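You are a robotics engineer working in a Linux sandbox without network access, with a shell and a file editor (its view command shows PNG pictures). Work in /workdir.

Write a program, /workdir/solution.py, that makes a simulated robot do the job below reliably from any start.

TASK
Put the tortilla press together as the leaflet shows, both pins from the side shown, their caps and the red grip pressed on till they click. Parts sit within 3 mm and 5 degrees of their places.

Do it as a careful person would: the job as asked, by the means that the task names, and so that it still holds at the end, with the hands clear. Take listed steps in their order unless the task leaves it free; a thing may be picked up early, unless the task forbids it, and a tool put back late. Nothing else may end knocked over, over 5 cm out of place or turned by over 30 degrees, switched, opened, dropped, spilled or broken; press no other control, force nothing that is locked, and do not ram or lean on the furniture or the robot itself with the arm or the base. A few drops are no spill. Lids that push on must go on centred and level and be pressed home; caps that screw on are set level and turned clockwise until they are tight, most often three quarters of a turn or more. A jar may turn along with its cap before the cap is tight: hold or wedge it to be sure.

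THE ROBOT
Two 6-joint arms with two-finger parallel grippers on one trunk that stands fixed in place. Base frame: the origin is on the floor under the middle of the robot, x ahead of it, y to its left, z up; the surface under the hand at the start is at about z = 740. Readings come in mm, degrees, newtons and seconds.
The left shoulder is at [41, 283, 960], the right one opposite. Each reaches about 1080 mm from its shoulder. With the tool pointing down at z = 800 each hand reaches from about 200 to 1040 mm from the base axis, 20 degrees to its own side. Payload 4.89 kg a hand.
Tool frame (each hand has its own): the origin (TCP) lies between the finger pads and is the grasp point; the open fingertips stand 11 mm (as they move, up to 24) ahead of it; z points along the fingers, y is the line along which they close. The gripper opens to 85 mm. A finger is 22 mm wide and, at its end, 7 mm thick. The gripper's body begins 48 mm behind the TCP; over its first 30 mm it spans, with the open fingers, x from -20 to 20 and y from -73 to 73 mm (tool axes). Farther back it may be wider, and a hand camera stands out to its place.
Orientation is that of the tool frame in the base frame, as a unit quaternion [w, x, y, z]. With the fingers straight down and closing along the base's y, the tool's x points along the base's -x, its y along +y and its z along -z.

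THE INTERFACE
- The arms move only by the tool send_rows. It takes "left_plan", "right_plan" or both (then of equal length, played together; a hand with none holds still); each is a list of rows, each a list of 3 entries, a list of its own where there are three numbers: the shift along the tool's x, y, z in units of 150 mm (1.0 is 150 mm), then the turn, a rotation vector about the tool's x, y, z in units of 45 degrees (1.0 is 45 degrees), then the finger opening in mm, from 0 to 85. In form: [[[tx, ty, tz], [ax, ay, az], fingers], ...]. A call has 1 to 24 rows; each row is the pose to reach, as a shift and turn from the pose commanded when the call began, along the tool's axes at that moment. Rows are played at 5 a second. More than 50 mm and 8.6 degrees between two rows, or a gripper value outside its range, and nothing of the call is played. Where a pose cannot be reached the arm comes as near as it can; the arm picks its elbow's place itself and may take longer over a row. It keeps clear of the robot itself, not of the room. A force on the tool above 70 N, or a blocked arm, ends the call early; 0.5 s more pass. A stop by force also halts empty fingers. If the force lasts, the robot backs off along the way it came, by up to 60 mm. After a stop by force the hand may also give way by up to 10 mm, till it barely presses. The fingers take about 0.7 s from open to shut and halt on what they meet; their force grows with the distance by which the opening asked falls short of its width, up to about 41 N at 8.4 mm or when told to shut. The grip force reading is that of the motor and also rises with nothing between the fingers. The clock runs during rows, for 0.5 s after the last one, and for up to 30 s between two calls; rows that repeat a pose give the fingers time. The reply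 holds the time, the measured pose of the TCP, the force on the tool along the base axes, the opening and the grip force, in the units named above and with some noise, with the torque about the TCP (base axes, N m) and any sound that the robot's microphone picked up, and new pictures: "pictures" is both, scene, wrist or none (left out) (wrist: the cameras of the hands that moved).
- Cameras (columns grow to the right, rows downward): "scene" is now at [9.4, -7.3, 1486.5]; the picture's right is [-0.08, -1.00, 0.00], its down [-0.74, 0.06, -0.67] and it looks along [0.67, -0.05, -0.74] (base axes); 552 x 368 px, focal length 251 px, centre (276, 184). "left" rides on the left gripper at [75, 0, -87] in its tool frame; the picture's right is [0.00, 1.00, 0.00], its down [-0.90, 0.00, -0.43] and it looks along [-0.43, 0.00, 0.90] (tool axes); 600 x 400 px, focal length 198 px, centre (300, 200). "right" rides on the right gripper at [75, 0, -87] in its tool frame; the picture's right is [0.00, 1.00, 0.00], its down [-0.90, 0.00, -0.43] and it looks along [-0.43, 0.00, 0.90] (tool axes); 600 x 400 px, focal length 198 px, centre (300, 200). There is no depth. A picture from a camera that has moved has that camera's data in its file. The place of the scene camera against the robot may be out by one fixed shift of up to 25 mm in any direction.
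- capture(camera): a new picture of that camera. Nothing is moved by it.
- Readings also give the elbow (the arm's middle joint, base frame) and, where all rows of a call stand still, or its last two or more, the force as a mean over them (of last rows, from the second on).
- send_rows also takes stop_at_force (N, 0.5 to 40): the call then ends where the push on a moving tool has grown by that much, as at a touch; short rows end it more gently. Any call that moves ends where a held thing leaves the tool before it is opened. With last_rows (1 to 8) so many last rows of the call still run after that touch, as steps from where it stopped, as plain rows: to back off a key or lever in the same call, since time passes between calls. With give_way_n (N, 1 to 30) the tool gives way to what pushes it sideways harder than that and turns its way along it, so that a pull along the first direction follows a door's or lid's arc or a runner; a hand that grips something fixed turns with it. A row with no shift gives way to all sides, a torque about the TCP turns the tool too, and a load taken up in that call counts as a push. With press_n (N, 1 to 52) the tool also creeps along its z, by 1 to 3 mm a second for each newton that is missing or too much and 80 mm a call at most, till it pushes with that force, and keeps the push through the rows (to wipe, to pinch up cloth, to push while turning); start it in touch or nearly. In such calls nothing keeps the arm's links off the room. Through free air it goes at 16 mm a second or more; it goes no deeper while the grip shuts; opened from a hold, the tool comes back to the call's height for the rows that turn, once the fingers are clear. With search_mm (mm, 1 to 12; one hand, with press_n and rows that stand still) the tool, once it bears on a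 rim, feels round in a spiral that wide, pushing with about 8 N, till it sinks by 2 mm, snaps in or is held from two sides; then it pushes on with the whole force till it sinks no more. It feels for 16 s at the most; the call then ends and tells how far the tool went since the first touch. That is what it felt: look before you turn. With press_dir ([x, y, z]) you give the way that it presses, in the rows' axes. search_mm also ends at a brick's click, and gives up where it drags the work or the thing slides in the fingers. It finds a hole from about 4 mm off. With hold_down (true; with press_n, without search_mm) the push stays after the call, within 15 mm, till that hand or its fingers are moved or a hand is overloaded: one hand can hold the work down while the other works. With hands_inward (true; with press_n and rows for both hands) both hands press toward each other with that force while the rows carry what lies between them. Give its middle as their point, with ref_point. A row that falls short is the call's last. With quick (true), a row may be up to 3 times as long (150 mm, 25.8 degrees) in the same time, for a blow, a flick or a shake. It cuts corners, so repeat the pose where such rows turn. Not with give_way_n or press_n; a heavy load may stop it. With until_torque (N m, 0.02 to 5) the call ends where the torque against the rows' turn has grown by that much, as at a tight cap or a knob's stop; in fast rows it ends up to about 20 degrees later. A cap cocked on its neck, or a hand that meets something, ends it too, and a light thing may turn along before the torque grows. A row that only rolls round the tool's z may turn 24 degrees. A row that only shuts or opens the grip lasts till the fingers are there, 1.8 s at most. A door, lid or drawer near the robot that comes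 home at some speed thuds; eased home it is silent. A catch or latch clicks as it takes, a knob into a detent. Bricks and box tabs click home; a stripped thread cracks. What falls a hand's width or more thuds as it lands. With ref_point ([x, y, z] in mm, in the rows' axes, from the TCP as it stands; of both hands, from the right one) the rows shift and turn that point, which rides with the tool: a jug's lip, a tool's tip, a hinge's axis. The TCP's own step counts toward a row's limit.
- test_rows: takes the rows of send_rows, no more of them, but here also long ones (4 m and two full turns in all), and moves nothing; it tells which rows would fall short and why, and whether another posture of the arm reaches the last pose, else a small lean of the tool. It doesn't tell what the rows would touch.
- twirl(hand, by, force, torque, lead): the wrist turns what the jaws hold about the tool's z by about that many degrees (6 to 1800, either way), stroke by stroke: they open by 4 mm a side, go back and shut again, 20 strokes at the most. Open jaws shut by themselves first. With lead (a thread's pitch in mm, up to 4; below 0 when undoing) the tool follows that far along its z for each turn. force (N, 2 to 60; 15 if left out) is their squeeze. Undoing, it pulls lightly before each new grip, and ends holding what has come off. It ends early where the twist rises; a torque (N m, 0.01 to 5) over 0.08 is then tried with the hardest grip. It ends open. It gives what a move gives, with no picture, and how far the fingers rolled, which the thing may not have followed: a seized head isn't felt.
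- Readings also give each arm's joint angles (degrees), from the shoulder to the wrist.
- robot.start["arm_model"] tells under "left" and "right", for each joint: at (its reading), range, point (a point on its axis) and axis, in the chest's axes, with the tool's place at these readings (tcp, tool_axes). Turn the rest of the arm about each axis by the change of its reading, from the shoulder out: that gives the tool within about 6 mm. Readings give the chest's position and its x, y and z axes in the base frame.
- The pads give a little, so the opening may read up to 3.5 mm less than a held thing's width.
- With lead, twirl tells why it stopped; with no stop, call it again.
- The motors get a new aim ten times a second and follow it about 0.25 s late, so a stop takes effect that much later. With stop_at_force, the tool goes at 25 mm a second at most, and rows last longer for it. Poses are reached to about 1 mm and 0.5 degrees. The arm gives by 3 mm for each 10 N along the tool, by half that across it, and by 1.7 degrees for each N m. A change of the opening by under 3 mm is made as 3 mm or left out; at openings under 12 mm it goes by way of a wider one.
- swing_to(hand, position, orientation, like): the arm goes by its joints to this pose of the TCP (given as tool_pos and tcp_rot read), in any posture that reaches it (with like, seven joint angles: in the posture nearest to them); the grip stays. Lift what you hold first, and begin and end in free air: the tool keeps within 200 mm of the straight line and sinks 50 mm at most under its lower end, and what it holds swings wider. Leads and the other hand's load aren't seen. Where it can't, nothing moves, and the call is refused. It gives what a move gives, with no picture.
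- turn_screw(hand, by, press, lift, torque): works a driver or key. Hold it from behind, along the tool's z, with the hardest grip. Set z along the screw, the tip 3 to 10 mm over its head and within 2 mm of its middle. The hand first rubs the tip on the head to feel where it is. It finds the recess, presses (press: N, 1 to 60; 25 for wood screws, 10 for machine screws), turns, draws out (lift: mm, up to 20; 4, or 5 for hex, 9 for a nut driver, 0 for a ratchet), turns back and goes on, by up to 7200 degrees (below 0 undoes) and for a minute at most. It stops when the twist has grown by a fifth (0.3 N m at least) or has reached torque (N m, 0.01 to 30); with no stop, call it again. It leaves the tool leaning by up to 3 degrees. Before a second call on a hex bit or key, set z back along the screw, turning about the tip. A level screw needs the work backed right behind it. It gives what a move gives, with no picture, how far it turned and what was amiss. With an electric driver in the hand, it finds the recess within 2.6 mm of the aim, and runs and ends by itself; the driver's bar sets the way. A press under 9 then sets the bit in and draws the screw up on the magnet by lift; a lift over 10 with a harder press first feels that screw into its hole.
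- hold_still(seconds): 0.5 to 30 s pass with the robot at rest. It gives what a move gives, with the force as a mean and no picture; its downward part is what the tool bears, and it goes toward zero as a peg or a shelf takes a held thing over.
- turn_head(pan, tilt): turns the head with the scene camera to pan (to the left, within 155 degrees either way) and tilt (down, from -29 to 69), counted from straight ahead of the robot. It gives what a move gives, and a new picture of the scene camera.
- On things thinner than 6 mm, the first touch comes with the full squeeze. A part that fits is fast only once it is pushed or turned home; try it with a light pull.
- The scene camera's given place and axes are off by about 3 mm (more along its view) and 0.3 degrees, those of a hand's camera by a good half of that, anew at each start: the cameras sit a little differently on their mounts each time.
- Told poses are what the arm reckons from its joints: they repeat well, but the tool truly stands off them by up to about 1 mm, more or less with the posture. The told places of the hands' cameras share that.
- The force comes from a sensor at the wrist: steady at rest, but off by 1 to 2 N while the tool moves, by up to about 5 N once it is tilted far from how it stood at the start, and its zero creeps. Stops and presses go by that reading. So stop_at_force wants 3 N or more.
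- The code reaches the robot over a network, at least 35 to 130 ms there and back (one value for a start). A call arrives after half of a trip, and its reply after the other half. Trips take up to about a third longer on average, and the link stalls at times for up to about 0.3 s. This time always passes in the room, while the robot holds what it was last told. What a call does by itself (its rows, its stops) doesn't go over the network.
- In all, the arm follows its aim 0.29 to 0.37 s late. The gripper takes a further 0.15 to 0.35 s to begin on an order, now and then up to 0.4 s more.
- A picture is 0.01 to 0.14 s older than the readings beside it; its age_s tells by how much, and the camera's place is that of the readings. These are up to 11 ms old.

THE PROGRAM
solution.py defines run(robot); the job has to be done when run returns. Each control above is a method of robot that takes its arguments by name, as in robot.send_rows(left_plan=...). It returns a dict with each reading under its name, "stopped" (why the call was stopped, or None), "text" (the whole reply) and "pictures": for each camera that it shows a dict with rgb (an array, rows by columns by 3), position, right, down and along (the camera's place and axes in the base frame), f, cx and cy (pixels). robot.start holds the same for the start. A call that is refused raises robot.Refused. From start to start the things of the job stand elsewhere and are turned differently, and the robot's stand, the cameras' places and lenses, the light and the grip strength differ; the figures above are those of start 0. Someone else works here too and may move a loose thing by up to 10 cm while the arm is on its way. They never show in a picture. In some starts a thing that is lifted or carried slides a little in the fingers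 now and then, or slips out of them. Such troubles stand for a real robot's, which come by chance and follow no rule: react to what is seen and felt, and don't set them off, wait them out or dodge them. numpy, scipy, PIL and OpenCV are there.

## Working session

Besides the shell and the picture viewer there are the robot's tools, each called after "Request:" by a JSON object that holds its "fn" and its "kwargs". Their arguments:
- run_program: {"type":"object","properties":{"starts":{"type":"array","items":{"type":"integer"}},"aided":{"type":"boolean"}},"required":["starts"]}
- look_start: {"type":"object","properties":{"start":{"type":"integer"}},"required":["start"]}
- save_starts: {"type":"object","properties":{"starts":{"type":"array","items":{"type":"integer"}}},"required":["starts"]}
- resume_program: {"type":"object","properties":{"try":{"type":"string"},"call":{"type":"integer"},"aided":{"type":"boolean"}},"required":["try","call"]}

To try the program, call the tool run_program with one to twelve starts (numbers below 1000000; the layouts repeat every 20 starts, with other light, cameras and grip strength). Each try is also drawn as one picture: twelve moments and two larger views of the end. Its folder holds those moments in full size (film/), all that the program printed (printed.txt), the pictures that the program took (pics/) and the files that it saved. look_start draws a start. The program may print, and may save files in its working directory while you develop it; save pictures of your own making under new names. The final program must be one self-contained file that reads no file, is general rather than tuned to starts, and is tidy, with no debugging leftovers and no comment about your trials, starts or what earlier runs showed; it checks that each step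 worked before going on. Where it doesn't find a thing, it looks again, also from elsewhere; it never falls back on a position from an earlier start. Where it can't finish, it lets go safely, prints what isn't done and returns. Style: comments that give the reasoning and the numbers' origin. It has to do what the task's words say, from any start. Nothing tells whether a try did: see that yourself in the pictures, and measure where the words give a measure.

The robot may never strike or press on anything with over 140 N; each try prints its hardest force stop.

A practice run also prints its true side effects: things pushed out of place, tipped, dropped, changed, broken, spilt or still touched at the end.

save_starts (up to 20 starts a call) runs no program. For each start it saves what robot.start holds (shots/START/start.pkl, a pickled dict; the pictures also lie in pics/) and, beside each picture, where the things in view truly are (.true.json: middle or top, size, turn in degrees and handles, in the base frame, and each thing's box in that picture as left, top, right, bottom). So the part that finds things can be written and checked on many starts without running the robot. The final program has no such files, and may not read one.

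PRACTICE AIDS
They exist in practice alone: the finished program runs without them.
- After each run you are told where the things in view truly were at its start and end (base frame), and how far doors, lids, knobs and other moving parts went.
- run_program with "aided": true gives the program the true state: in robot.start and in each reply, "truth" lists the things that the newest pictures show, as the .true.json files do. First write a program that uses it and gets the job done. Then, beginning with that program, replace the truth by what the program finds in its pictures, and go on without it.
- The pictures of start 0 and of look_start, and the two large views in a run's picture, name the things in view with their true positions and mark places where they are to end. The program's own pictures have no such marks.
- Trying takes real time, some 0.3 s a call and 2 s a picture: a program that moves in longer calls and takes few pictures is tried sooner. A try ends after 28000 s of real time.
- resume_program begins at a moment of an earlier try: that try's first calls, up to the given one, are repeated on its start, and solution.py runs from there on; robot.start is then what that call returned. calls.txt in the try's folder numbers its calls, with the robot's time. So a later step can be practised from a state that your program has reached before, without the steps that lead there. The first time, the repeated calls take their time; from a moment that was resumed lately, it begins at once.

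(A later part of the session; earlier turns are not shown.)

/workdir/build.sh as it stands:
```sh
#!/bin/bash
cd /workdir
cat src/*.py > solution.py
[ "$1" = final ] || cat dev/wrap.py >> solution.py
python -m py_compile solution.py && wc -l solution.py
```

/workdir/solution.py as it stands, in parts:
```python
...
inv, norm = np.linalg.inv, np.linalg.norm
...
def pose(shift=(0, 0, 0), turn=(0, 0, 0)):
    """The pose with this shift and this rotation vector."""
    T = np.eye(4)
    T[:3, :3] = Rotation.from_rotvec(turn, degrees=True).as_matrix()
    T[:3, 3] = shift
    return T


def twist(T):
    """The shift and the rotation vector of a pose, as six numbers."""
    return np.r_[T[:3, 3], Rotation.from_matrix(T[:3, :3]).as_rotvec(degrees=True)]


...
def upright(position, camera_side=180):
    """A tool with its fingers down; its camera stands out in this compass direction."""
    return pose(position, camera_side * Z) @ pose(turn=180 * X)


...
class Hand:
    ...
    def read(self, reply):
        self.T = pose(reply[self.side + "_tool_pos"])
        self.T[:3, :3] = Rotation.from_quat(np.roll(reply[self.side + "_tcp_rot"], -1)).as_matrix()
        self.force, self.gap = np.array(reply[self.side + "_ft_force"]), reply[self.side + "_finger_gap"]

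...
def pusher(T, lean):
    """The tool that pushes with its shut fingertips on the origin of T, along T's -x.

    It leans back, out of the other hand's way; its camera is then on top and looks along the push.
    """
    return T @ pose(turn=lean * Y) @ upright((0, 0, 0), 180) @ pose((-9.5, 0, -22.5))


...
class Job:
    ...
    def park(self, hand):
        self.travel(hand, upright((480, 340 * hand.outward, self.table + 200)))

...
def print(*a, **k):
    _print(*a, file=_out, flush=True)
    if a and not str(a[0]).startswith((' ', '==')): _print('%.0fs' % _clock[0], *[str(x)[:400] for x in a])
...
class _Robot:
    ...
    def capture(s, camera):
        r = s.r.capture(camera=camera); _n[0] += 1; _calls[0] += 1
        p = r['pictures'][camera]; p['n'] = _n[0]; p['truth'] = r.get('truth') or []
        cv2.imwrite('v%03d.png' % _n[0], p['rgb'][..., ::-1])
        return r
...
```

View /workdir/runs/019_start36/film.png

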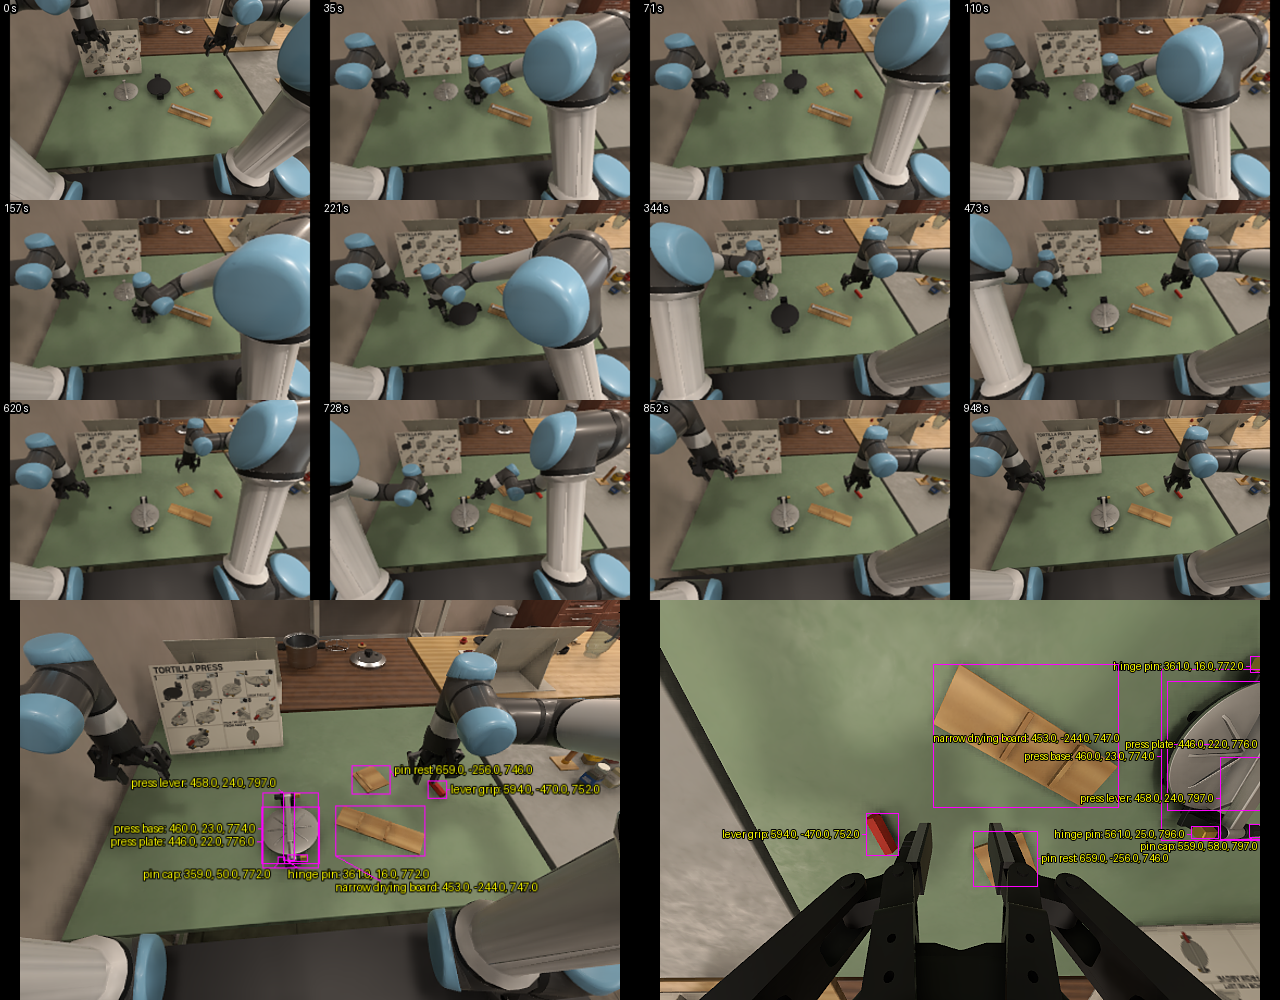

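```bash
cd /workdir && cat > tmp/exp.py <<'E'
def _run(robot):
    robot.start['pictures'] = {s: robot.r.capture(camera=s)['pictures'][s] for s in ('left', 'right')}
    job = Job(robot); h = job.left; h.opening = 0; job.right.opening = 0
    _print(robot.start['left_joint angles'], twist(h.T))
    r0 = robot.r
    class S:
        start = r0.start; Refused = r0.Refused
        def send_rows(s, **k):
            r = r0.send_rows(**k); print('  rows', np.array(r['left_joint angles']), twist(h.T)[:3], [l for l in r['text'].split('\n') if not l.startswith(('left_', 'right_', 'chest', 'head pan', 'clock'))]); return r
    h.robot = S()
    for k in range(2):
        try: job.park(h)
        except Trouble as t: print('  ', t)
    def swing(T):
        r = r0.swing_to(hand='left', position=list(T[:3, 3]), orientation=list(np.roll(Rotation.from_matrix(T[:3, :3]).as_quat(), 1)), like=[7.9, 9.8, 0.0, 91.1, 100.9, 90.0, 7.9])
        h.read(r); h.aim = T; print('  swing', np.array(r['left_joint angles']), twist(inv(T) @ h.T), r['text'][-200:])
    swing(upright((480, 340, 940)))
    job.park(h)
    def test(T):
        t = twist(inv(h.aim) @ T); r = r0.test_rows(left_plan=[[list(t[:3] / 150), list(t[3:] / 45), 0]]); return r['text']
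    print('  ', test(upright((400, 100, 770))))
    print('  ', test(upright((300, 100, 770))))
    print('  ', test(upright((250, 200, 770))))
    for x, y in ((300, 100), (313, 115), (340, 115), (370, 115), (340, 160), (340, 60)):
        print('  ', x, y, test(pusher(pose((x, y - 15, 797), 90 * Z), 50))[-250:])
E
./build.sh && cat tmp/exp.py >> solution.py
```

```text
1102 solution.py
```

Request:
{"fn": "resume_program", "kwargs": {"try": "019_start36", "call": 414}}

```text
start 36: the program ran to its end; ended at 827 s after 15 calls; force stops 0; side effects: tp grip is still touched; picture: runs/020_start36/film.png
truly, at the start (base frame, mm): press base middle [689.0, -76.0, 774.0], turned 91.0 degrees; press plate middle [688.0, 155.0, 753.0], turned 101.0 degrees; press lever middle [457.0, -237.0, 762.0], turned -29.0 degrees; hinge pin middle [636.0, -266.0, 755.0], turned -66.0 degrees; hinge pin middle [682.0, -246.0, 755.0], turned -66.0 degrees; lever grip middle [594.0, -469.0, 752.0], turned -165.0 degrees; pin cap middle [659.0, 292.0, 748.0], turned 129.0 degrees; pin cap middle [539.0, 241.0, 748.0], turned 114.0 degrees; pin rest middle [659.0, -256.0, 746.0], turned -66.0 degrees; narrow drying board middle [453.0, -244.0, 747.0], turned -119.0 degrees; instruction leaflet middle [945.0, 256.0, 873.0], turned -88.0 degrees
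truly, at the end (base frame, mm): press base middle [460.0, 23.0, 774.0], turned -88.0 degrees; press plate middle [446.0, 22.0, 776.0], turned -87.0 degrees; press lever middle [458.0, 24.0, 797.0], turned -88.0 degrees; hinge pin middle [361.0, 16.0, 772.0], turned -106.0 degrees; hinge pin middle [561.0, 25.0, 796.0], turned -173.0 degrees; lever grip middle [594.0, -470.0, 752.0], turned -80.0 degrees; pin cap middle [359.0, 50.0, 772.0], turned 0.0 degrees; pin cap middle [559.0, 58.0, 797.0], turned -61.0 degrees; pin rest middle [659.0, -256.0, 746.0], turned -66.0 degrees; narrow drying board middle [453.0, -244.0, 747.0], turned -119.0 degrees
[-3.4, 1.6, 0.0, 159.5, 159.8, 40.1, 88.5] [313.1 115.2 855.6 100.  -95.7  46.2]
```

```bash
cd /workdir && cat runs/020_start36/log.txt | cut -c1-420; sed -n 412,416p runs/019_start36/calls.txt
```

```text
  rows [ -7.6  -4.3   0.  125.3 121.2  89.8  -7.8] [313.1 115.2 855.6] ["left joints allow a turn about the tool's z of: [160.0, -180.0]"]
  rows [ -7.6  -4.2   0.  125.3 121.2  89.8  -7.8] [479.6 340.5 940.1] ["left joints allow a turn about the tool's z of: [160.0, -180.0]"]
  swing [ -7.6  -4.2   0.  125.3 121.2  89.8  -7.8] [ 0.4  0.4 -0.1  0.1 -0.2  0.2] 7.5, 0.0, 118.5, 145.9, 90.0, -35.3]
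right_elbow: [247.0, -481.0, 1337.0]
chest position: [0.0, 0.1, 960.0]
chest axes: [[1.0, 0.0, 0.0], [0.0, 1.0, 0.0], [0.0, 0.0, 1.0]]
head pan, tilt: [-4.6, 51.2]
  rows [ -7.6  -4.2   0.  125.3 121.2  89.8  -7.8] [479.6 340.4 940.1] ["left joints allow a turn about the tool's z of: [160.0, -180.0]"]
   every row is in reach
   every row is in reach
   every row is in reach
   300 100 left hand would fall short: row 1 (row 1: the arm would meet the robot's body; short by 11.0 mm and 3.0 degrees; no clear posture reaches the last pose from here; it does with the tool turned by [0.0, -10.0, 11.0] degrees about the base axes)
   313 115 left hand would fall short: row 1 (row 1: the arm would meet the robot's body; short by 4.0 mm and 1.0 degrees; no clear posture reaches the last pose from here; it does with the tool turned by [0.0, -10.0, 11.0] degrees about the base axes)
   340 115 every row is in reach
   370 115 every row is in reach
   340 160 every row is in reach
   340 60 every row is in reach
412 810.2 s send_rows
413 812.3 s send_rows
414 818.1 s send_rows
415 823.6 s send_rows
416 824.7 s send_rows
```

```bash
cd /workdir && cat build.sh && wc -l src/*.py dev/*.py && cat src/a_geo.py src/b_shapes.py
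```

```text
#!/bin/bash
cd /workdir
cat src/*.py > solution.py
[ "$1" = final ] || cat dev/wrap.py >> solution.py
python -m py_compile solution.py && wc -l solution.py
   68 src/a_geo.py
   80 src/b_shapes.py
  195 src/c_vision.py
  137 src/d_hand.py
  529 src/e_job.py
    8 dev/chk.py
    6 dev/data.py
   58 dev/fit2.py
   63 dev/fitdims.py
   77 dev/geo0.py
   65 dev/mot0.py
   25 dev/rp.py
   29 dev/vt.py
   93 dev/wrap.py
 1433 total
import collections
import contextlib
import copy
import itertools

import cv2
import numpy as np
from scipy import ndimage
from scipy.spatial import ConvexHull
from scipy.spatial.transform import Rotation

X, Y, Z = np.eye(3)
inv, norm = np.linalg.inv, np.linalg.norm


# ------------------------------------------------------------------ poses
# A pose is a 4 x 4 matrix. Lengths are in mm, angles in degrees, forces in N.

def pose(shift=(0, 0, 0), turn=(0, 0, 0)):
    """The pose with this shift and this rotation vector."""
    T = np.eye(4)
    T[:3, :3] = Rotation.from_rotvec(turn, degrees=True).as_matrix()
    T[:3, 3] = shift
    return T


def twist(T):
    """The shift and the rotation vector of a pose, as six numbers."""
    return np.r_[T[:3, 3], Rotation.from_matrix(T[:3, :3]).as_rotvec(degrees=True)]


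def carry(T, points):
    """Points given in the frame T, in the frame that T is given in."""
    return np.asarray(points, float) @ T[:3, :3].T + T[:3, 3]


def raised(T, by):
    return pose(by * Z) @ T


def heading(T):
    """The compass direction of a frame's x axis."""
    return np.degrees(np.arctan2(T[1, 0], T[0, 0]))


def wrap(angle):
    return (angle + 180) % 360 - 180


def flat(T, z):
    """A frame set level at this height."""
    return pose((T[0, 3], T[1, 3], z), heading(T) * Z)


def level(T):
    """A frame rolled about its x axis till its y axis is level: round parts fit in any roll."""
    return T @ pose(turn=-np.degrees(np.arctan2(T[2, 1], T[2, 2])) * X)


def upright(position, camera_side=180):
    """A tool with its fingers down; its camera stands out in this compass direction."""
    return pose(position, camera_side * Z) @ pose(turn=180 * X)


def ramp(value, zero, one):
    return np.clip((value - zero) / (one - zero), 0, 1)


# ------------------------------------------------------------------ shapes
# Sizes were measured on close pictures of the parts and with the fingers.

def box(x0, x1, y0, y1, z0, z1):
    return np.array(list(itertools.product((x0, x1), (y0, y1), (z0, z1))), float)


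def turned(axis, *rings, at=(0, 0, 0), sides=24):
    """The corners of a round (or six-sided) piece, from its (place along the axis, radius)."""
    a = np.linspace(0, 2 * np.pi, sides, endpoint=False)[:, None]
    circle = np.cos(a) * np.roll(axis, 1) + np.sin(a) * np.roll(axis, 2)
    return np.vstack([place * axis + radius * circle for place, radius in rings]) + at


def lug(x0, x1, y, z):
    """One cheek of a fork: a post with a round top about the pin's hole."""
    return np.vstack([turned(X, (x0, 11), (x1, 11), at=(0, y, z)), box(x0, x1, y - 11, y + 11, 20, z)])


class Shape:
    """A thing of one colour, made of convex pieces that are given by their corners."""

    def __init__(self, colour, *pieces):
        self.colour, self.pieces = colour, pieces
        self.faces = [np.unique(ConvexHull(p).equations.round(6), axis=0) for p in pieces]

    def hit(self, eye, rays):
        """At which multiple of each ray from the eye it meets the shape (inf: nowhere)."""
        first = np.full(len(rays), np.inf)
        for faces in self.faces:
            slope = rays @ faces[:, :3].T + 1e-12
            t = -(faces[:, :3] @ eye + faces[:, 3]) / slope
            enter, leave = np.where(slope < 0, t, 0).max(1), np.where(slope > 0, t, np.inf).min(1)
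            first = np.where(enter < leave, np.minimum(first, enter), first)
        return first


# The base's frame lies on the table under the disc's middle, with y toward the tall fork.
# The leaflet has both pins go in from its +x side.
LOW, TALL = np.array([0, -99, 33.]), np.array([0, 101, 57.])    # the forks' holes
BASE = Shape("black", turned(Z, (18, 83), (23, 83), sides=64), box(-22, 22, -114, 116, 18, 23),
             *[lug(x, x + 10, *hole[1:]) for x in (-22, 12) for hole in (LOW, TALL)],
             box(-12, 12, -113, -110, 20, 31), box(-12, 12, 111, 115, 20, 55), box(-12, 12, 89, 112, 20, 47))
# The plate's frame lies under its disc's middle, with the eye toward -y.
PLATE = Shape("grey", turned(Z, (0, 83), (3.5, 83), sides=64),
              np.array([[x, y, z] for x in (-6, 6) for y, z in
                        ((-92, 3), (-92, 14), (-20, 27), (60, 27), (82, 10), (82, 3))]),
              turned(X, (-11, 10), (11, 10), at=(0, -99, 10)))
# The lever's frame lies in its eye, with the bar and the spigot toward -y. Its flanks mirror what is
# round it, so only the top of the bar (16 by 14 mm) and of the spigot (12 mm thick) show as grey.
LEVER = Shape("grey", turned(X, (-10.7, 9.8), (10.7, 9.8)), box(-7.1, 7.1, -164.5, -7, 5, 7),
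              turned(Y, (-214, 4), (-213, 5), (-164.5, 5), at=(0, 0, 1)))
# Pin, cap and grip lie along x, with the head or the closed end toward +x. The pin's frame lies
# under its head, the others' in their middle.
PIN = Shape("brass", turned(X, (0, 9.24), (15, 9.24), (17, 7.5), sides=6), turned(X, (-55, 1.5), (-53, 2.9), (0, 2.9)))
CAP = Shape("black", turned(X, (-8.5, 9.24), (6.5, 9.24), (8.5, 7.3), sides=6))
GRIP = Shape("red", turned(X, (-35, 13.3), (32, 13.3), (35, 10), sides=6))


def fingertip(gap):
    """How far the fingertips stand ahead of the TCP: 11 mm open, 24 mm shut, on the links' arc."""
    return np.sqrt(57 ** 2 - (gap / 2 - 6) ** 2) - 33


def pads(gap, near=11):
    tip = fingertip(gap)
    return [box(-11, near, s * gap / 2, s * (gap / 2 + 7.5), tip - 37, tip) for s in (-1, 1)]


def linkage(gap):
    """Generous bounds on the gripper behind its pads, with the camera: they hide what lies behind."""
    tip, g = fingertip(gap), gap / 2
    return [np.vstack([box(-11, 11, s * (g + 3), s * (g + 13), tip - 9, tip - 8),
                       box(-15, 15, s * (g + 1), s * (g + 24), tip - 50, tip - 35)]) for s in (-1, 1)] + [
        np.vstack([box(-20, 20, s * (g - 1), s * (g + 27), tip - 50, tip - 42),
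                   box(-20, 20, s * 5, s * 73, -80, -60)]) for s in (-1, 1)] + [
        np.vstack([box(-21, 21, -40, 40, -50, -48), box(-40, 40, -45, 45, -250, -85)]),
        box(40, 100, -25, 25, -135, -100)]
```

```bash
cd /workdir && cat src/c_vision.py
```

```text
# ------------------------------------------------------------------ seeing

class Body:
    """A shape at a pose. A fit may move it by about `play` (shifts and turns in its own axes),
    and moves it along with the body that it is `on`."""

    def __init__(self, shape, T, play=None, on=None):
        self.shape, self.T, self.play, self.on = shape, T, play, on
        self.match = 0      # the share of its outline that the last fit found in the pictures


class View:
    """A picture from the camera pose T, with the bodies (grippers) that stood in it.

    Light and colour cast differ, so colours are judged against the table's in the same picture:
    by the log ratios red/green and blue/green, which shadows leave alone, and by log brightness.
    The limits lie between the values measured on the table (0, 0, 0), on bare metal (0.3, 0.45, 0.3),
    wood (0.75, -0.4, 0.1), brass (0.8, -1.2, 0.1), the grip (2.7, 0.1, -1.3) and black (0.3, 0.5, -2.4).
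    """

    def __init__(self, picture, T, hiders=(), play=None):
        self.T, self.hiders, self.play, self.on = T, list(hiders), play, None
        self.f, self.centre = picture["f"], np.array([picture["cx"], picture["cy"]]) - 0.5
        self.size = np.array(picture["rgb"].shape[1::-1])
        light = (picture["rgb"].astype("f4") / 255) ** 2.2 + 0.002
        red, green, blue = np.log(light).transpose(2, 0, 1)
        greenness = 2 * green - red - blue
        lit = green > np.percentile(green, 35)
        table = lit & (green - red > np.percentile((green - red)[lit], 75) - 0.1) & (greenness > 0.3)
        self.light = light / np.median(light[table] if table.any() else light[lit], 0)
        red, green, blue = np.log(self.light).transpose(2, 0, 1)
        a, b, level = red - green, blue - green, (red + green + blue) / 3
        self.colours = {
            "black": ramp(level, -0.4, -3.0) * ramp(a, 1.6, 1.0),
            "grey": ramp(b, 0.05, 0.35) * ramp(level, -1.9, -1.0) * ramp(a, 1.2, 0.8),
            "brass": ramp(b, -0.45, -1.1) * ramp(a, 2.2, 1.7),
            "red": ramp(a, 1.2, 2.2),
            "any": 1 - ramp(np.hypot(a, b), 0.4, 0.15) * ramp(level, -1.9, -1.1)}

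    def pixels(self, points):
        """Where points given in the camera's axes show."""
        return self.centre + self.f * points[..., :2] / np.maximum(points[..., 2:], 1e-3)

    def depth(self, body, pixels):
        """The depth at which each pixel meets a body."""
        T = inv(body.T) @ self.T
        rays = np.c_[(pixels - self.centre) / self.f, np.ones(len(pixels))]
        return body.shape.hit(T[:3, 3], rays @ T[:3, :3].T)

    def outline(self, body, others):
        """Points (in the body's axes) on the part of its outline that must show, and their outward normals."""
        T, points, normals = inv(self.T) @ body.T, [np.zeros((0, 3))], [np.zeros((0, 2))]
        for piece in body.shape.pieces:
            corners = carry(T, piece)
            if corners[:, 2].min() < 15:
                continue
            ring = ConvexHull(self.pixels(corners)).vertices
            ring = np.r_[ring, ring[0]]
            sides = np.diff(self.pixels(corners[ring]), axis=0)
            ends = np.r_[0, np.cumsum(norm(sides, axis=1))]
            s = np.arange(0.7, ends[-1], max(1.5, ends[-1] / 400))
            side = sides[np.searchsorted(ends, s) - 1]
            points.append(np.stack([np.interp(s, ends, c) for c in piece[ring].T], 1))
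            normals.append(side[:, ::-1] * (1, -1) / norm(side, axis=1)[:, None])
        points, normals = np.vstack(points), np.vstack(normals)
        seen = carry(T, points)
        pixels = self.pixels(seen)
        shows = ((pixels > 4) & (pixels < self.size - 5)).all(1)
        # An edge is lost behind a nearer thing, and in front of one of its own colour.
        for other in [*others, *self.hiders]:
            limit = np.inf if other.shape.colour == body.shape.colour else seen[shows, 2]
            beside = pixels + (0.2 if other is body else -1.5) * normals
            shows[shows] = ((self.depth(other, (pixels + 2 * normals)[shows]) >= limit)
                            & (self.depth(other, beside[shows]) >= (limit if other is body else seen[shows, 2] - 3)))
        return points[shows], normals[shows]

    def edges(self, colour, pixels, normals, reach):
        """How far out along each normal this colour ends (within `reach` pixels), and how clearly (0 to 1)."""
        steps = np.arange(-reach - 2, reach + 2.1, 0.5)
        lines = pixels[:, None] + steps[:, None] * normals[:, None]
        share = sample(self.colours[colour], lines)
        fall = (share[:, :-8] + share[:, 2:-6] - share[:, 6:-2] - share[:, 8:]) / 2
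        best = (fall * np.exp(-(steps[4:-4] / reach) ** 2 / 2)).argmax(1)
        offset, clear = steps[4 + best], fall[np.arange(len(best)), best]
        # Blur mixes light, so the true edge lies half way between the light inside and outside. That
        # is judged along the direction in colour space that shading of either side disturbs least.
        near = np.linspace(-2.5, 2.5, 21)
        light = sample(self.light, pixels[:, None] + (offset[:, None] + near)[..., None] * normals[:, None])
        inner, outer = light[:, :3].mean(1), light[:, -3:].mean(1)
        spread = sum(c[:, :, None] * c[:, None] + 0.01 * (c ** 2).sum(1)[:, None, None] * np.eye(3)
                     for c in (inner, outer)) + 1e-6 * np.eye(3)
        way = np.linalg.solve(spread, (inner - outer)[..., None])
        inside = ((light - outer[:, None]) @ way)[..., 0] / ((inner - outer)[:, None] @ way + 1e-9)[..., 0]
        return offset + 0.25 * (ramp(inside, 0.3, 0.7).sum(1) - len(near) / 2), clear

    def chart(self, colour, xs, ys, z, hiders=()):
        """How far each cell of a level grid has this colour; nan where the cell doesn't show."""
        coarse = np.mgrid[0:self.size[1] + 1:4, 0:self.size[0] + 1:4][::-1].transpose(1, 2, 0)
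        hidden = np.any([np.isfinite(self.depth(b, coarse.reshape(-1, 2))) for b in [*self.hiders, *hiders]], 0)
        cells = np.stack(np.meshgrid(xs, ys, [z], indexing="ij"), -1)[:, :, 0]
        pixels = np.clip(self.pixels(carry(inv(self.T), cells)), -9, 9999)
        shows = ((pixels > 0) & (pixels < self.size - 1)).all(-1)
        shows &= sample(hidden.reshape(coarse.shape[:2]).astype("f4"), pixels / 4) < 0.2
        return np.where(shows, sample(self.colours[colour], pixels), np.nan)

    def search(self, shape, rest, around, radius, hiders=()):
        """Where a shape, lying as in the pose `rest` but for a turn and a shift, may be: [(score, pose)].

        The score is the share of its colour within its outline less that in a band round it. Paper in
        the band counts against it too, which rules out the parts that are printed on the leaflet.
        """
        corners = carry(rest, np.vstack(shape.pieces))
        middle = np.r_[(corners.max(0) + corners.min(0))[:2] / 2, np.median(corners[:, 2])]
        span, eye = norm(corners - middle, axis=1).max(), self.T[:3, 3]
        spot = np.r_[around[:2], middle[2]]
        cell = max(span / 50, 0.8 * norm(spot - eye) / self.f)
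        half, band = int(1.2 * span / cell) + 8, np.ones((7, 7))
        grid = cell * np.arange(-int(radius / cell) - half, int(radius / cell) + half + 1)
        own, paper = (np.nan_to_num(self.chart(c, spot[0] + grid, spot[1] + grid, spot[2], hiders), nan=0.5)
                      for c in (shape.colour, "grey"))
        poses, scores = [], []
        for turn in np.linspace(0, 360, int(np.clip(0.8 * span, 24, 90)), endpoint=False):
            poses.append(pose(spot, turn * Z) @ pose(-middle) @ rest)
            inside = np.zeros((2 * half + 1,) * 2, "u1")
            for piece in shape.pieces:
                rays = carry(poses[-1], piece) - eye
                shadow = (eye + rays * (spot[2] - eye[2]) / np.minimum(rays[:, 2:], -20) - spot)[:, 1::-1]
                cv2.fillConvexPoly(inside, cv2.convexHull(np.int32(np.rint(shadow / cell + half))), 1)
            ring = cv2.dilate(inside, band) - inside
            inside, ring = (np.float32(m / max(m.sum(), 1)) for m in (inside, ring))
            scores.append(cv2.matchTemplate(own, inside - ring, cv2.TM_CCORR))
            if shape.colour != "grey":
                scores[-1] -= cv2.matchTemplate(paper, ring, cv2.TM_CCORR) / 2
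        best, turns = np.max(scores, 0), np.argmax(scores, 0)
        peaks = np.argwhere((best > 0.15) & (best == ndimage.maximum_filter(best, int(1.5 * span / cell))))
        found = [(best[i, j], pose((grid[i + half], grid[j + half], 0)) @ poses[turns[i, j]]) for i, j in peaks]
        return sorted(found, key=lambda f: -f[0])[:4]


def sample(image, pixels):
    return cv2.remap(image, pixels.astype("f4"), None, cv2.INTER_LINEAR)


def fit(bodies, views, reach=8):
    """Move the bodies and views that have play till the outlines lie on the pictures' edges.

    Gauss-Newton steps with a shrinking search along the outline; edges that disagree lose their weight.
    Blur and mirroring swell or shrink an outline by some tenths of a pixel. That is an unknown of its
    own for each body in each view, or it would be mistaken for a change of distance.
    """
    free = [thing for thing in [*bodies, *views] if thing.play is not None]
    slot = {id(thing): slice(6 * i, 6 * i + 6) for i, thing in enumerate(free)}
    expected = {id(thing): thing.T for thing in free}
    pairs = list(itertools.product(views, enumerate(bodies)))
    play = np.concatenate([thing.play for thing in free] + [np.full(len(pairs), 0.4)]) + 1e-3
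    # Neighbouring points on an edge err alike, so each one counts as good to only 1.5 pixels.
    stiffness, shift = (1.5 / play) ** 2, np.zeros(len(play))
    for reach in (reach, reach, 0.6 * reach, 3, 2, 2):
        shift[6 * len(free):] = 0
        rows, misses, weights, owners = [np.zeros((0, len(shift)))], [[]], [[]], [[]]
        for swell, (view, (number, body)) in enumerate(pairs, 6 * len(free)):
            points, normals = view.outline(body, bodies)
            if len(points) == 0:
                continue
            seen = carry(inv(view.T) @ body.T, points)
            miss, clear = view.edges(body.shape.colour, view.pixels(seen), normals, reach)
            # Pixels along the normal for each mm that the point moves in the camera's axes.
            slope = view.f / seen[:, 2:] * np.c_[normals, -(normals * seen[:, :2]).sum(1) / seen[:, 2]]
            row = np.zeros((len(points), len(shift)))
            row[:, swell] = 1
            for thing, sign in ((body, 1), (body.on, 1), (view, -1)):
                if id(thing) in slot:
                    T = inv(thing.T) @ view.T
                    pull = sign * slope @ T[:3, :3].T
                    row[:, slot[id(thing)]] = np.c_[pull, np.radians(np.cross(carry(T, seen), pull))]
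            rows.append(row)
            misses.append(miss)
            weights.append(ramp(clear, 0.12, 0.4))
            owners.append(np.full(len(points), number))
        rows, misses, weights, owners = (np.concatenate(c) for c in (rows, misses, weights, owners))
        step = np.zeros(len(shift))
        for scale in (reach, reach / 2, reach / 4, reach / 4):
            w = weights / (1 + ((misses - rows @ step) / scale) ** 2) ** 2
            step = np.linalg.solve((rows.T * w) @ rows + np.diag(stiffness), rows.T @ (w * misses) - stiffness * shift)
        shift += step
        for thing in free:
            change = shift[slot[id(thing)]]
            thing.T = expected[id(thing)] @ pose(change[:3], change[3:])
            if id(thing.on) in slot:
                thing.T = thing.on.T @ inv(expected[id(thing.on)]) @ thing.T
    found = weights / (1 + ((misses - rows @ step) / 0.7) ** 4)
    for number, body in enumerate(bodies):
        body.match = found[owners == number].sum() / max((owners == number).sum(), 12)
```

```bash
cd /workdir && cat src/d_hand.py && cat dev/wrap.py
```

```text
# ------------------------------------------------------------------ moving

class Trouble(Exception):
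    """A step did not go as it should; it may be tried again."""


class Hand:
    """One arm with its gripper and its camera."""

    def __init__(self, robot, side):
        self.robot, self.side, self.other = robot, side, None
        self.outward = 1 if side == "left" else -1
        self.shoulder = np.array([60, 420 * self.outward])      # the first joint's axis, from arm_model
        self.read(robot.start)
        self.aim, self.opening = self.T, 85     # what was last asked of it
        self.part = self.held = None            # what it holds, and its pose in the tool's frame
        self.clicks = 0
        picture, camera = robot.start["pictures"][side], np.eye(4)
        axes = np.transpose([picture[k] for k in ("right", "down", "along")])
        camera[:3] = np.c_[Rotation.from_matrix(axes).as_matrix(), picture["position"]]
        self.mount, self.calibrated = inv(self.T) @ camera, False

    def read(self, reply):
        self.T = pose(reply[self.side + "_tool_pos"])
        self.T[:3, :3] = Rotation.from_quat(np.roll(reply[self.side + "_tcp_rot"], -1)).as_matrix()
        self.force, self.gap = np.array(reply[self.side + "_ft_force"]), reply[self.side + "_finger_gap"]

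    def gripper(self):
        return Body(Shape("black", *pads(self.gap), *linkage(self.gap)), self.T)

    def picture(self):
        return self.robot.capture(camera=self.side)["pictures"][self.side]

    def look(self, play=None):
        return View(self.picture(), self.T @ self.mount, [self.gripper(), self.other.gripper()], play)

    def find_mount(self):
        """How the camera sits on its mount (some 2 mm off), from where the open pads show: (match, pose)."""
        view = View(self.picture(), self.mount, [Body(Shape("any", *linkage(self.gap)), np.eye(4))],
                    play=(3, 3, 3, 0.15, 0.15, 0.15))
        # The pads' rounded corners show as if they ended at x = 8.5.
        body = Body(Shape("any", *pads(self.gap, near=8.5)), np.eye(4))
        fit([body], [view])
        return body.match, view.T

    def arm(self, T):
        """The arm's compass direction and its stretch for a tool pose (from arm_model: the wrist lies
        242 mm behind the TCP and 134 mm inward of the arm's plane)."""
        x, y = carry(T, -242 * Z)[:2] - self.shoulder
        stretch = np.hypot(x, y)
        return np.degrees(np.arctan2(y, x) + self.outward * np.arcsin(min(134 / stretch, 1))), stretch

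    def wrist(self, T):
        """The last joint's turn from the middle of its range of 175 degrees either way."""
        return wrap(heading(T) - 180 - self.arm(T)[0])

    def route(self, goals, step):
        """Poses through the goals, close enough for rows; the wrist never turns through its stop."""
        poses = [self.aim]
        for goal in goals:
            start = poses[-1]
            spin = self.wrist(goal) - self.wrist(start) + self.arm(goal)[0] - self.arm(start)[0]
            lean = twist(inv(pose(turn=spin * Z) @ start) @ goal)[3:]
            shift = goal[:3, 3] - start[:3, 3]
            count = int(max(norm(shift) / step, (abs(spin) + norm(lean)) / 8)) + 1
            for t in np.arange(1, count + 1) / count:
                poses.append(pose(turn=t * spin * Z) @ start @ pose(turn=t * lean))
                poses[-1][:3, 3] = start[:3, 3] + t * shift
        return poses[1:] + poses[-1:]

    def move(self, *goals, step=40, touch=None):
        """Go through the goals. With `touch` (N) go slowly, and tell if the force grew by that much."""
        stopped = play({self: self.route(goals, 8 if touch else step)}, touch)
        if not stopped:
            miss = twist(inv(self.aim) @ self.T)
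            if norm(miss[:3]) > 6 or norm(miss[3:]) > 4:
                raise Trouble(f"the {self.side} hand did not get where it should")
            # After a stop the commanded pose is known only roughly; each reading at rest narrows it down.
            self.aim = self.aim @ pose(0.4 * miss[:3], 0.4 * miss[3:])
        return stopped

    def feel(self, goal):
        """Go straight to a goal in short steps, giving way sideways. Tells how far short of it that ends.

        A chamfer that guides a part in pushes back with up to 7 N, and at 7 N the base begins to slide.
        So the hand waits at that force, and gives up only if yielding sideways doesn't free the part.
        The arm itself gives by 0.15 mm for each newton sideways; the reading is good to 1.5 N.
        """
        shift = goal[:3, 3] - self.aim[:3, 3]
        way, rest, left, give, strained = shift / norm(shift), self.force, norm(shift), np.zeros(3), 0
        while True:
            against = (rest - self.force) @ way
            strained = strained + 1 if against > 4.5 else 0
            if strained > 4 or left == 0 and against <= 4.5:
                return (goal - self.T)[:3, 3] @ way
            aside = self.force - rest + against * way
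            give += 0.25 * aside * (1 - 1.5 / max(norm(aside), 1.5))
            if against < 6.5:
                left = max(left - 2.5, 0)
            play({self: [pose(give - left * way) @ goal] * 4})

    def grip(self, opening):
        self.opening, self.part = opening, None
        play({self: [self.aim] * 4})


def play(paths, touch=None):
    """Send the hands along their poses together. Tells whether a touch ended it."""
    length = max(map(len, paths.values()))
    paths = {hand: path + path[-1:] * (length - len(path)) for hand, path in paths.items()}
    first = next(iter(paths))
    for begin in range(0, length, 24):
        request = {"stop_at_force": touch} if touch else {}
        for hand, path in paths.items():
            twists = [twist(inv(hand.aim) @ T) for T in path[begin:begin + 24]]
            request[hand.side + "_plan"] = [[list(t[:3] / 150), list(t[3:] / 45), hand.opening] for t in twists]
        try:
            reply = first.robot.send_rows(**request)
        except first.robot.Refused as refusal:
            raise Trouble(f"a move was refused: {refusal}")
        for hand in (first, first.other):
            hand.read(reply)
            hand.clicks += any(line.startswith("heard") and ("snap" in line or "click" in line)
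                               for line in reply["text"].splitlines())
        for hand, path in paths.items():
            hand.aim = hand.T if reply["stopped"] else path[:begin + 24][-1]
        for hand in (first, first.other):
            if hand.part and hand.gap < hand.part.widths[0] - 2:
                name, hand.part = hand.part.name, None
                raise Trouble(f"the {name} slipped out of the fingers")
        if reply["stopped"]:
            if touch and "as much as was asked" in reply["stopped"]:
                return True
            raise Trouble(reply["stopped"])
    return False




# ---- development wrapper (not part of the final program)
import pickle, sys, traceback, time
np.set_printoptions(precision=1, suppress=True, linewidth=200)
_out = open('log.txt', 'w'); _print = print
def print(*a, **k):
    _print(*a, file=_out, flush=True)
    if a and not str(a[0]).startswith((' ', '==')): _print('%.0fs' % _clock[0], *[str(x)[:400] for x in a])
_n = [0]; _truth = {}; _clock = [0]; _calls = [0]
_KEY = {id(BASE): ('press base', [0, 1, 34]), id(PLATE): ('press plate', [0, -13, 13.5]), id(LEVER): ('press lever', [0, -102.5, 0]),
        id(PIN): ('hinge pin', [-19, 0, 0]), id(CAP): ('pin cap', [0, 0, 0]), id(GRIP): ('lever grip', [0, 0, 0])}
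class _Robot:
    def __init__(s, r): s.r = r; s.start = r.start; s.Refused = r.Refused
    def capture(s, camera):
        r = s.r.capture(camera=camera); _n[0] += 1; _calls[0] += 1
        p = r['pictures'][camera]; p['n'] = _n[0]; p['truth'] = r.get('truth') or []
        cv2.imwrite('v%03d.png' % _n[0], p['rgb'][..., ::-1])
        return r
    def send_rows(s, **k):
        _calls[0] += 1
        r = s.r.send_rows(**k); _clock[0] = r['clock']
        extra = [l for l in r['text'].split('\n') if not l.startswith(('left_', 'right_', 'chest', 'head pan', 'clock', 'stopped in row')) and 'joints allow' not in l and 'mean' not in l]
        who = sys._getframe(2).f_code.co_name
        if who == 'feel' and not r['stopped'] and not extra:
            L = sys._getframe(2).f_locals; h = L['self']; f = np.array(r[h.side + '_ft_force']) - L['rest']; w = L['way']
            _feel.append('%.0f(%.0f %.0f %.0f)' % (L['left'], -f @ w, f @ np.cross(Z, w), f[2]) if norm(f) > 2 else '.')
        elif r['stopped'] or extra or k.get('stop_at_force') or who in ('grip', 'press_home'):
            print('   %.0fs #%d' % (r['clock'], _calls[0]), sys._getframe(3).f_code.co_name if who in ('move', 'grip') else who, *['%s %s F %s gap %s' % (h[0], np.array(r[h + '_tool_pos']), np.array(r[h + '_ft_force']), r[h + '_finger_gap']) for h in ('left', 'right') if h + '_plan' in k],
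                  'TOUCH' if r['stopped'] and 'as was asked;' in r['stopped'] else (r['stopped'] or ''), extra or '')
        return r
_feel = []; _hf = Hand.feel
def _hfeel(s, goal):
    _feel.clear(); r = None
    try: r = _hf(s, goal); return r
    finally: print('  feel', ''.join(x if x == '.' else ' ' + x + ' ' for x in _feel), 'short', r and round(r, 1), 'aside', (s.T - goal)[:3, 3])
Hand.feel = _hfeel
_vinit = View.__init__
def _v(s, picture, *a, **k):
    _vinit(s, picture, *a, **k); s.n = picture.get('n'); s.truth = picture.get('truth', [])
    _views[s.n] = [s.n, s.T, s.play, [(_sh(h), h.T) for h in s.hiders], s.f, s.truth]
View.__init__ = _v; _views = {}
def _cmp(b, views):
    if id(b.shape) not in _KEY: return ''
    name, c0 = _KEY[id(b.shape)]; c = carry(b.T, c0)
    ts = [t for v in views for t in v.truth if t['name'] == name]
    if not ts: return '%s %.2f at %s' % (name.split()[-1], b.match, c) + (' h %.1f' % heading(b.T) if b.shape is BASE else '')
    t = min(ts[::-1], key=lambda t: norm(c - t['centre']))
    return '%s %.2f e %s %.1f t%d' % (name.split()[-1], b.match, c - t['centre'], wrap(heading(b.T) - t['yaw']), t['tilt'])
_fit = fit; _log = []
def _sh(b): return _KEY[id(b.shape)][0] if id(b.shape) in _KEY else (b.shape.colour, b.shape.pieces)
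def fit(bodies, views, reach=8):
    rec = dict(who=[sys._getframe(i).f_code.co_name for i in (1, 2)], reach=reach, bodies=[[_sh(b), b.T, b.play] for b in bodies],
               on=[bodies.index(b.on) if b.on in bodies else None for b in bodies], views=[[v.n, v.T, v.play, None, v.f] for v in views])
    _fit(bodies, views, reach)
    rec['after'] = [(b.T, b.match) for b in bodies]; rec['vafter'] = [v.T for v in views]; _log.append(rec)
    if rec['who'][0] in ('inspect', 'find_base', 'find') or rec['who'][0] == 'sight' and reach == 5:
        print('  fit', len(_log) - 1, rec['who'][0], [v.n for v in views], ' | '.join(_cmp(b, views) for b in bodies))
_refine = Job.refine
def _r(s, part, guess, views, turns):
    k = len(_log); b = _refine(s, part, guess, views, turns)
    if sys._getframe(1).f_code.co_name != 'recognise':
        print('  refine', k, [v.n for v in views], _cmp(b, views), np.array([100 * r['after'][0][1] for r in _log[k:]]).astype(int))
    return b
Job.refine = _r
_rec = Job.recognise
def _rc(s, part, view, around, radius):
    m, T = _rec(s, part, view, around, radius)
    if radius < 200 or m > .6: print('  recognise', view.n, '%.2f' % m, '' if T is None else _cmp(Body(part.shape, T), [view]))
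    return m, T
Job.recognise = _rc
_sight = Job.sight
def _s(s, hand, *a, **k):
    r = _sight(s, hand, *a, **k); print('  slid', twist(hand.held @ hand.part.grasp), 'gap', hand.gap); return r
Job.sight = _s
_cal = Hand.find_mount
def _c(s):
    r = _cal(s); print('  mount', s.side, '%.2f' % r[0], r[1][:3, 3]); return r
Hand.find_mount = _c
_wp = Job.work_place
def _w(s):
    r = _wp(s); print('  work place', r, 'from', s.base[:3, 3], heading(s.base)); return r
Job.work_place = _w
_ns = Job.next_step
def _nx(s):
    r = _ns(s); print('  off', *['%s %s' % (n, s.off(n)) for n in s.mounted])
    print('==', r and (r[0].__name__, r[1]), '%.0fs #%d cpu %.0f' % (_clock[0], _calls[0], time.process_time())); return r
Job.next_step = _nx
_run = run
def run(robot):
    try: _run(_Robot(robot))
    except Exception: print(traceback.format_exc()[-380:])
    finally: pickle.dump(dict(fits=_log, views=_views), open('fits.pkl', 'wb'))
```

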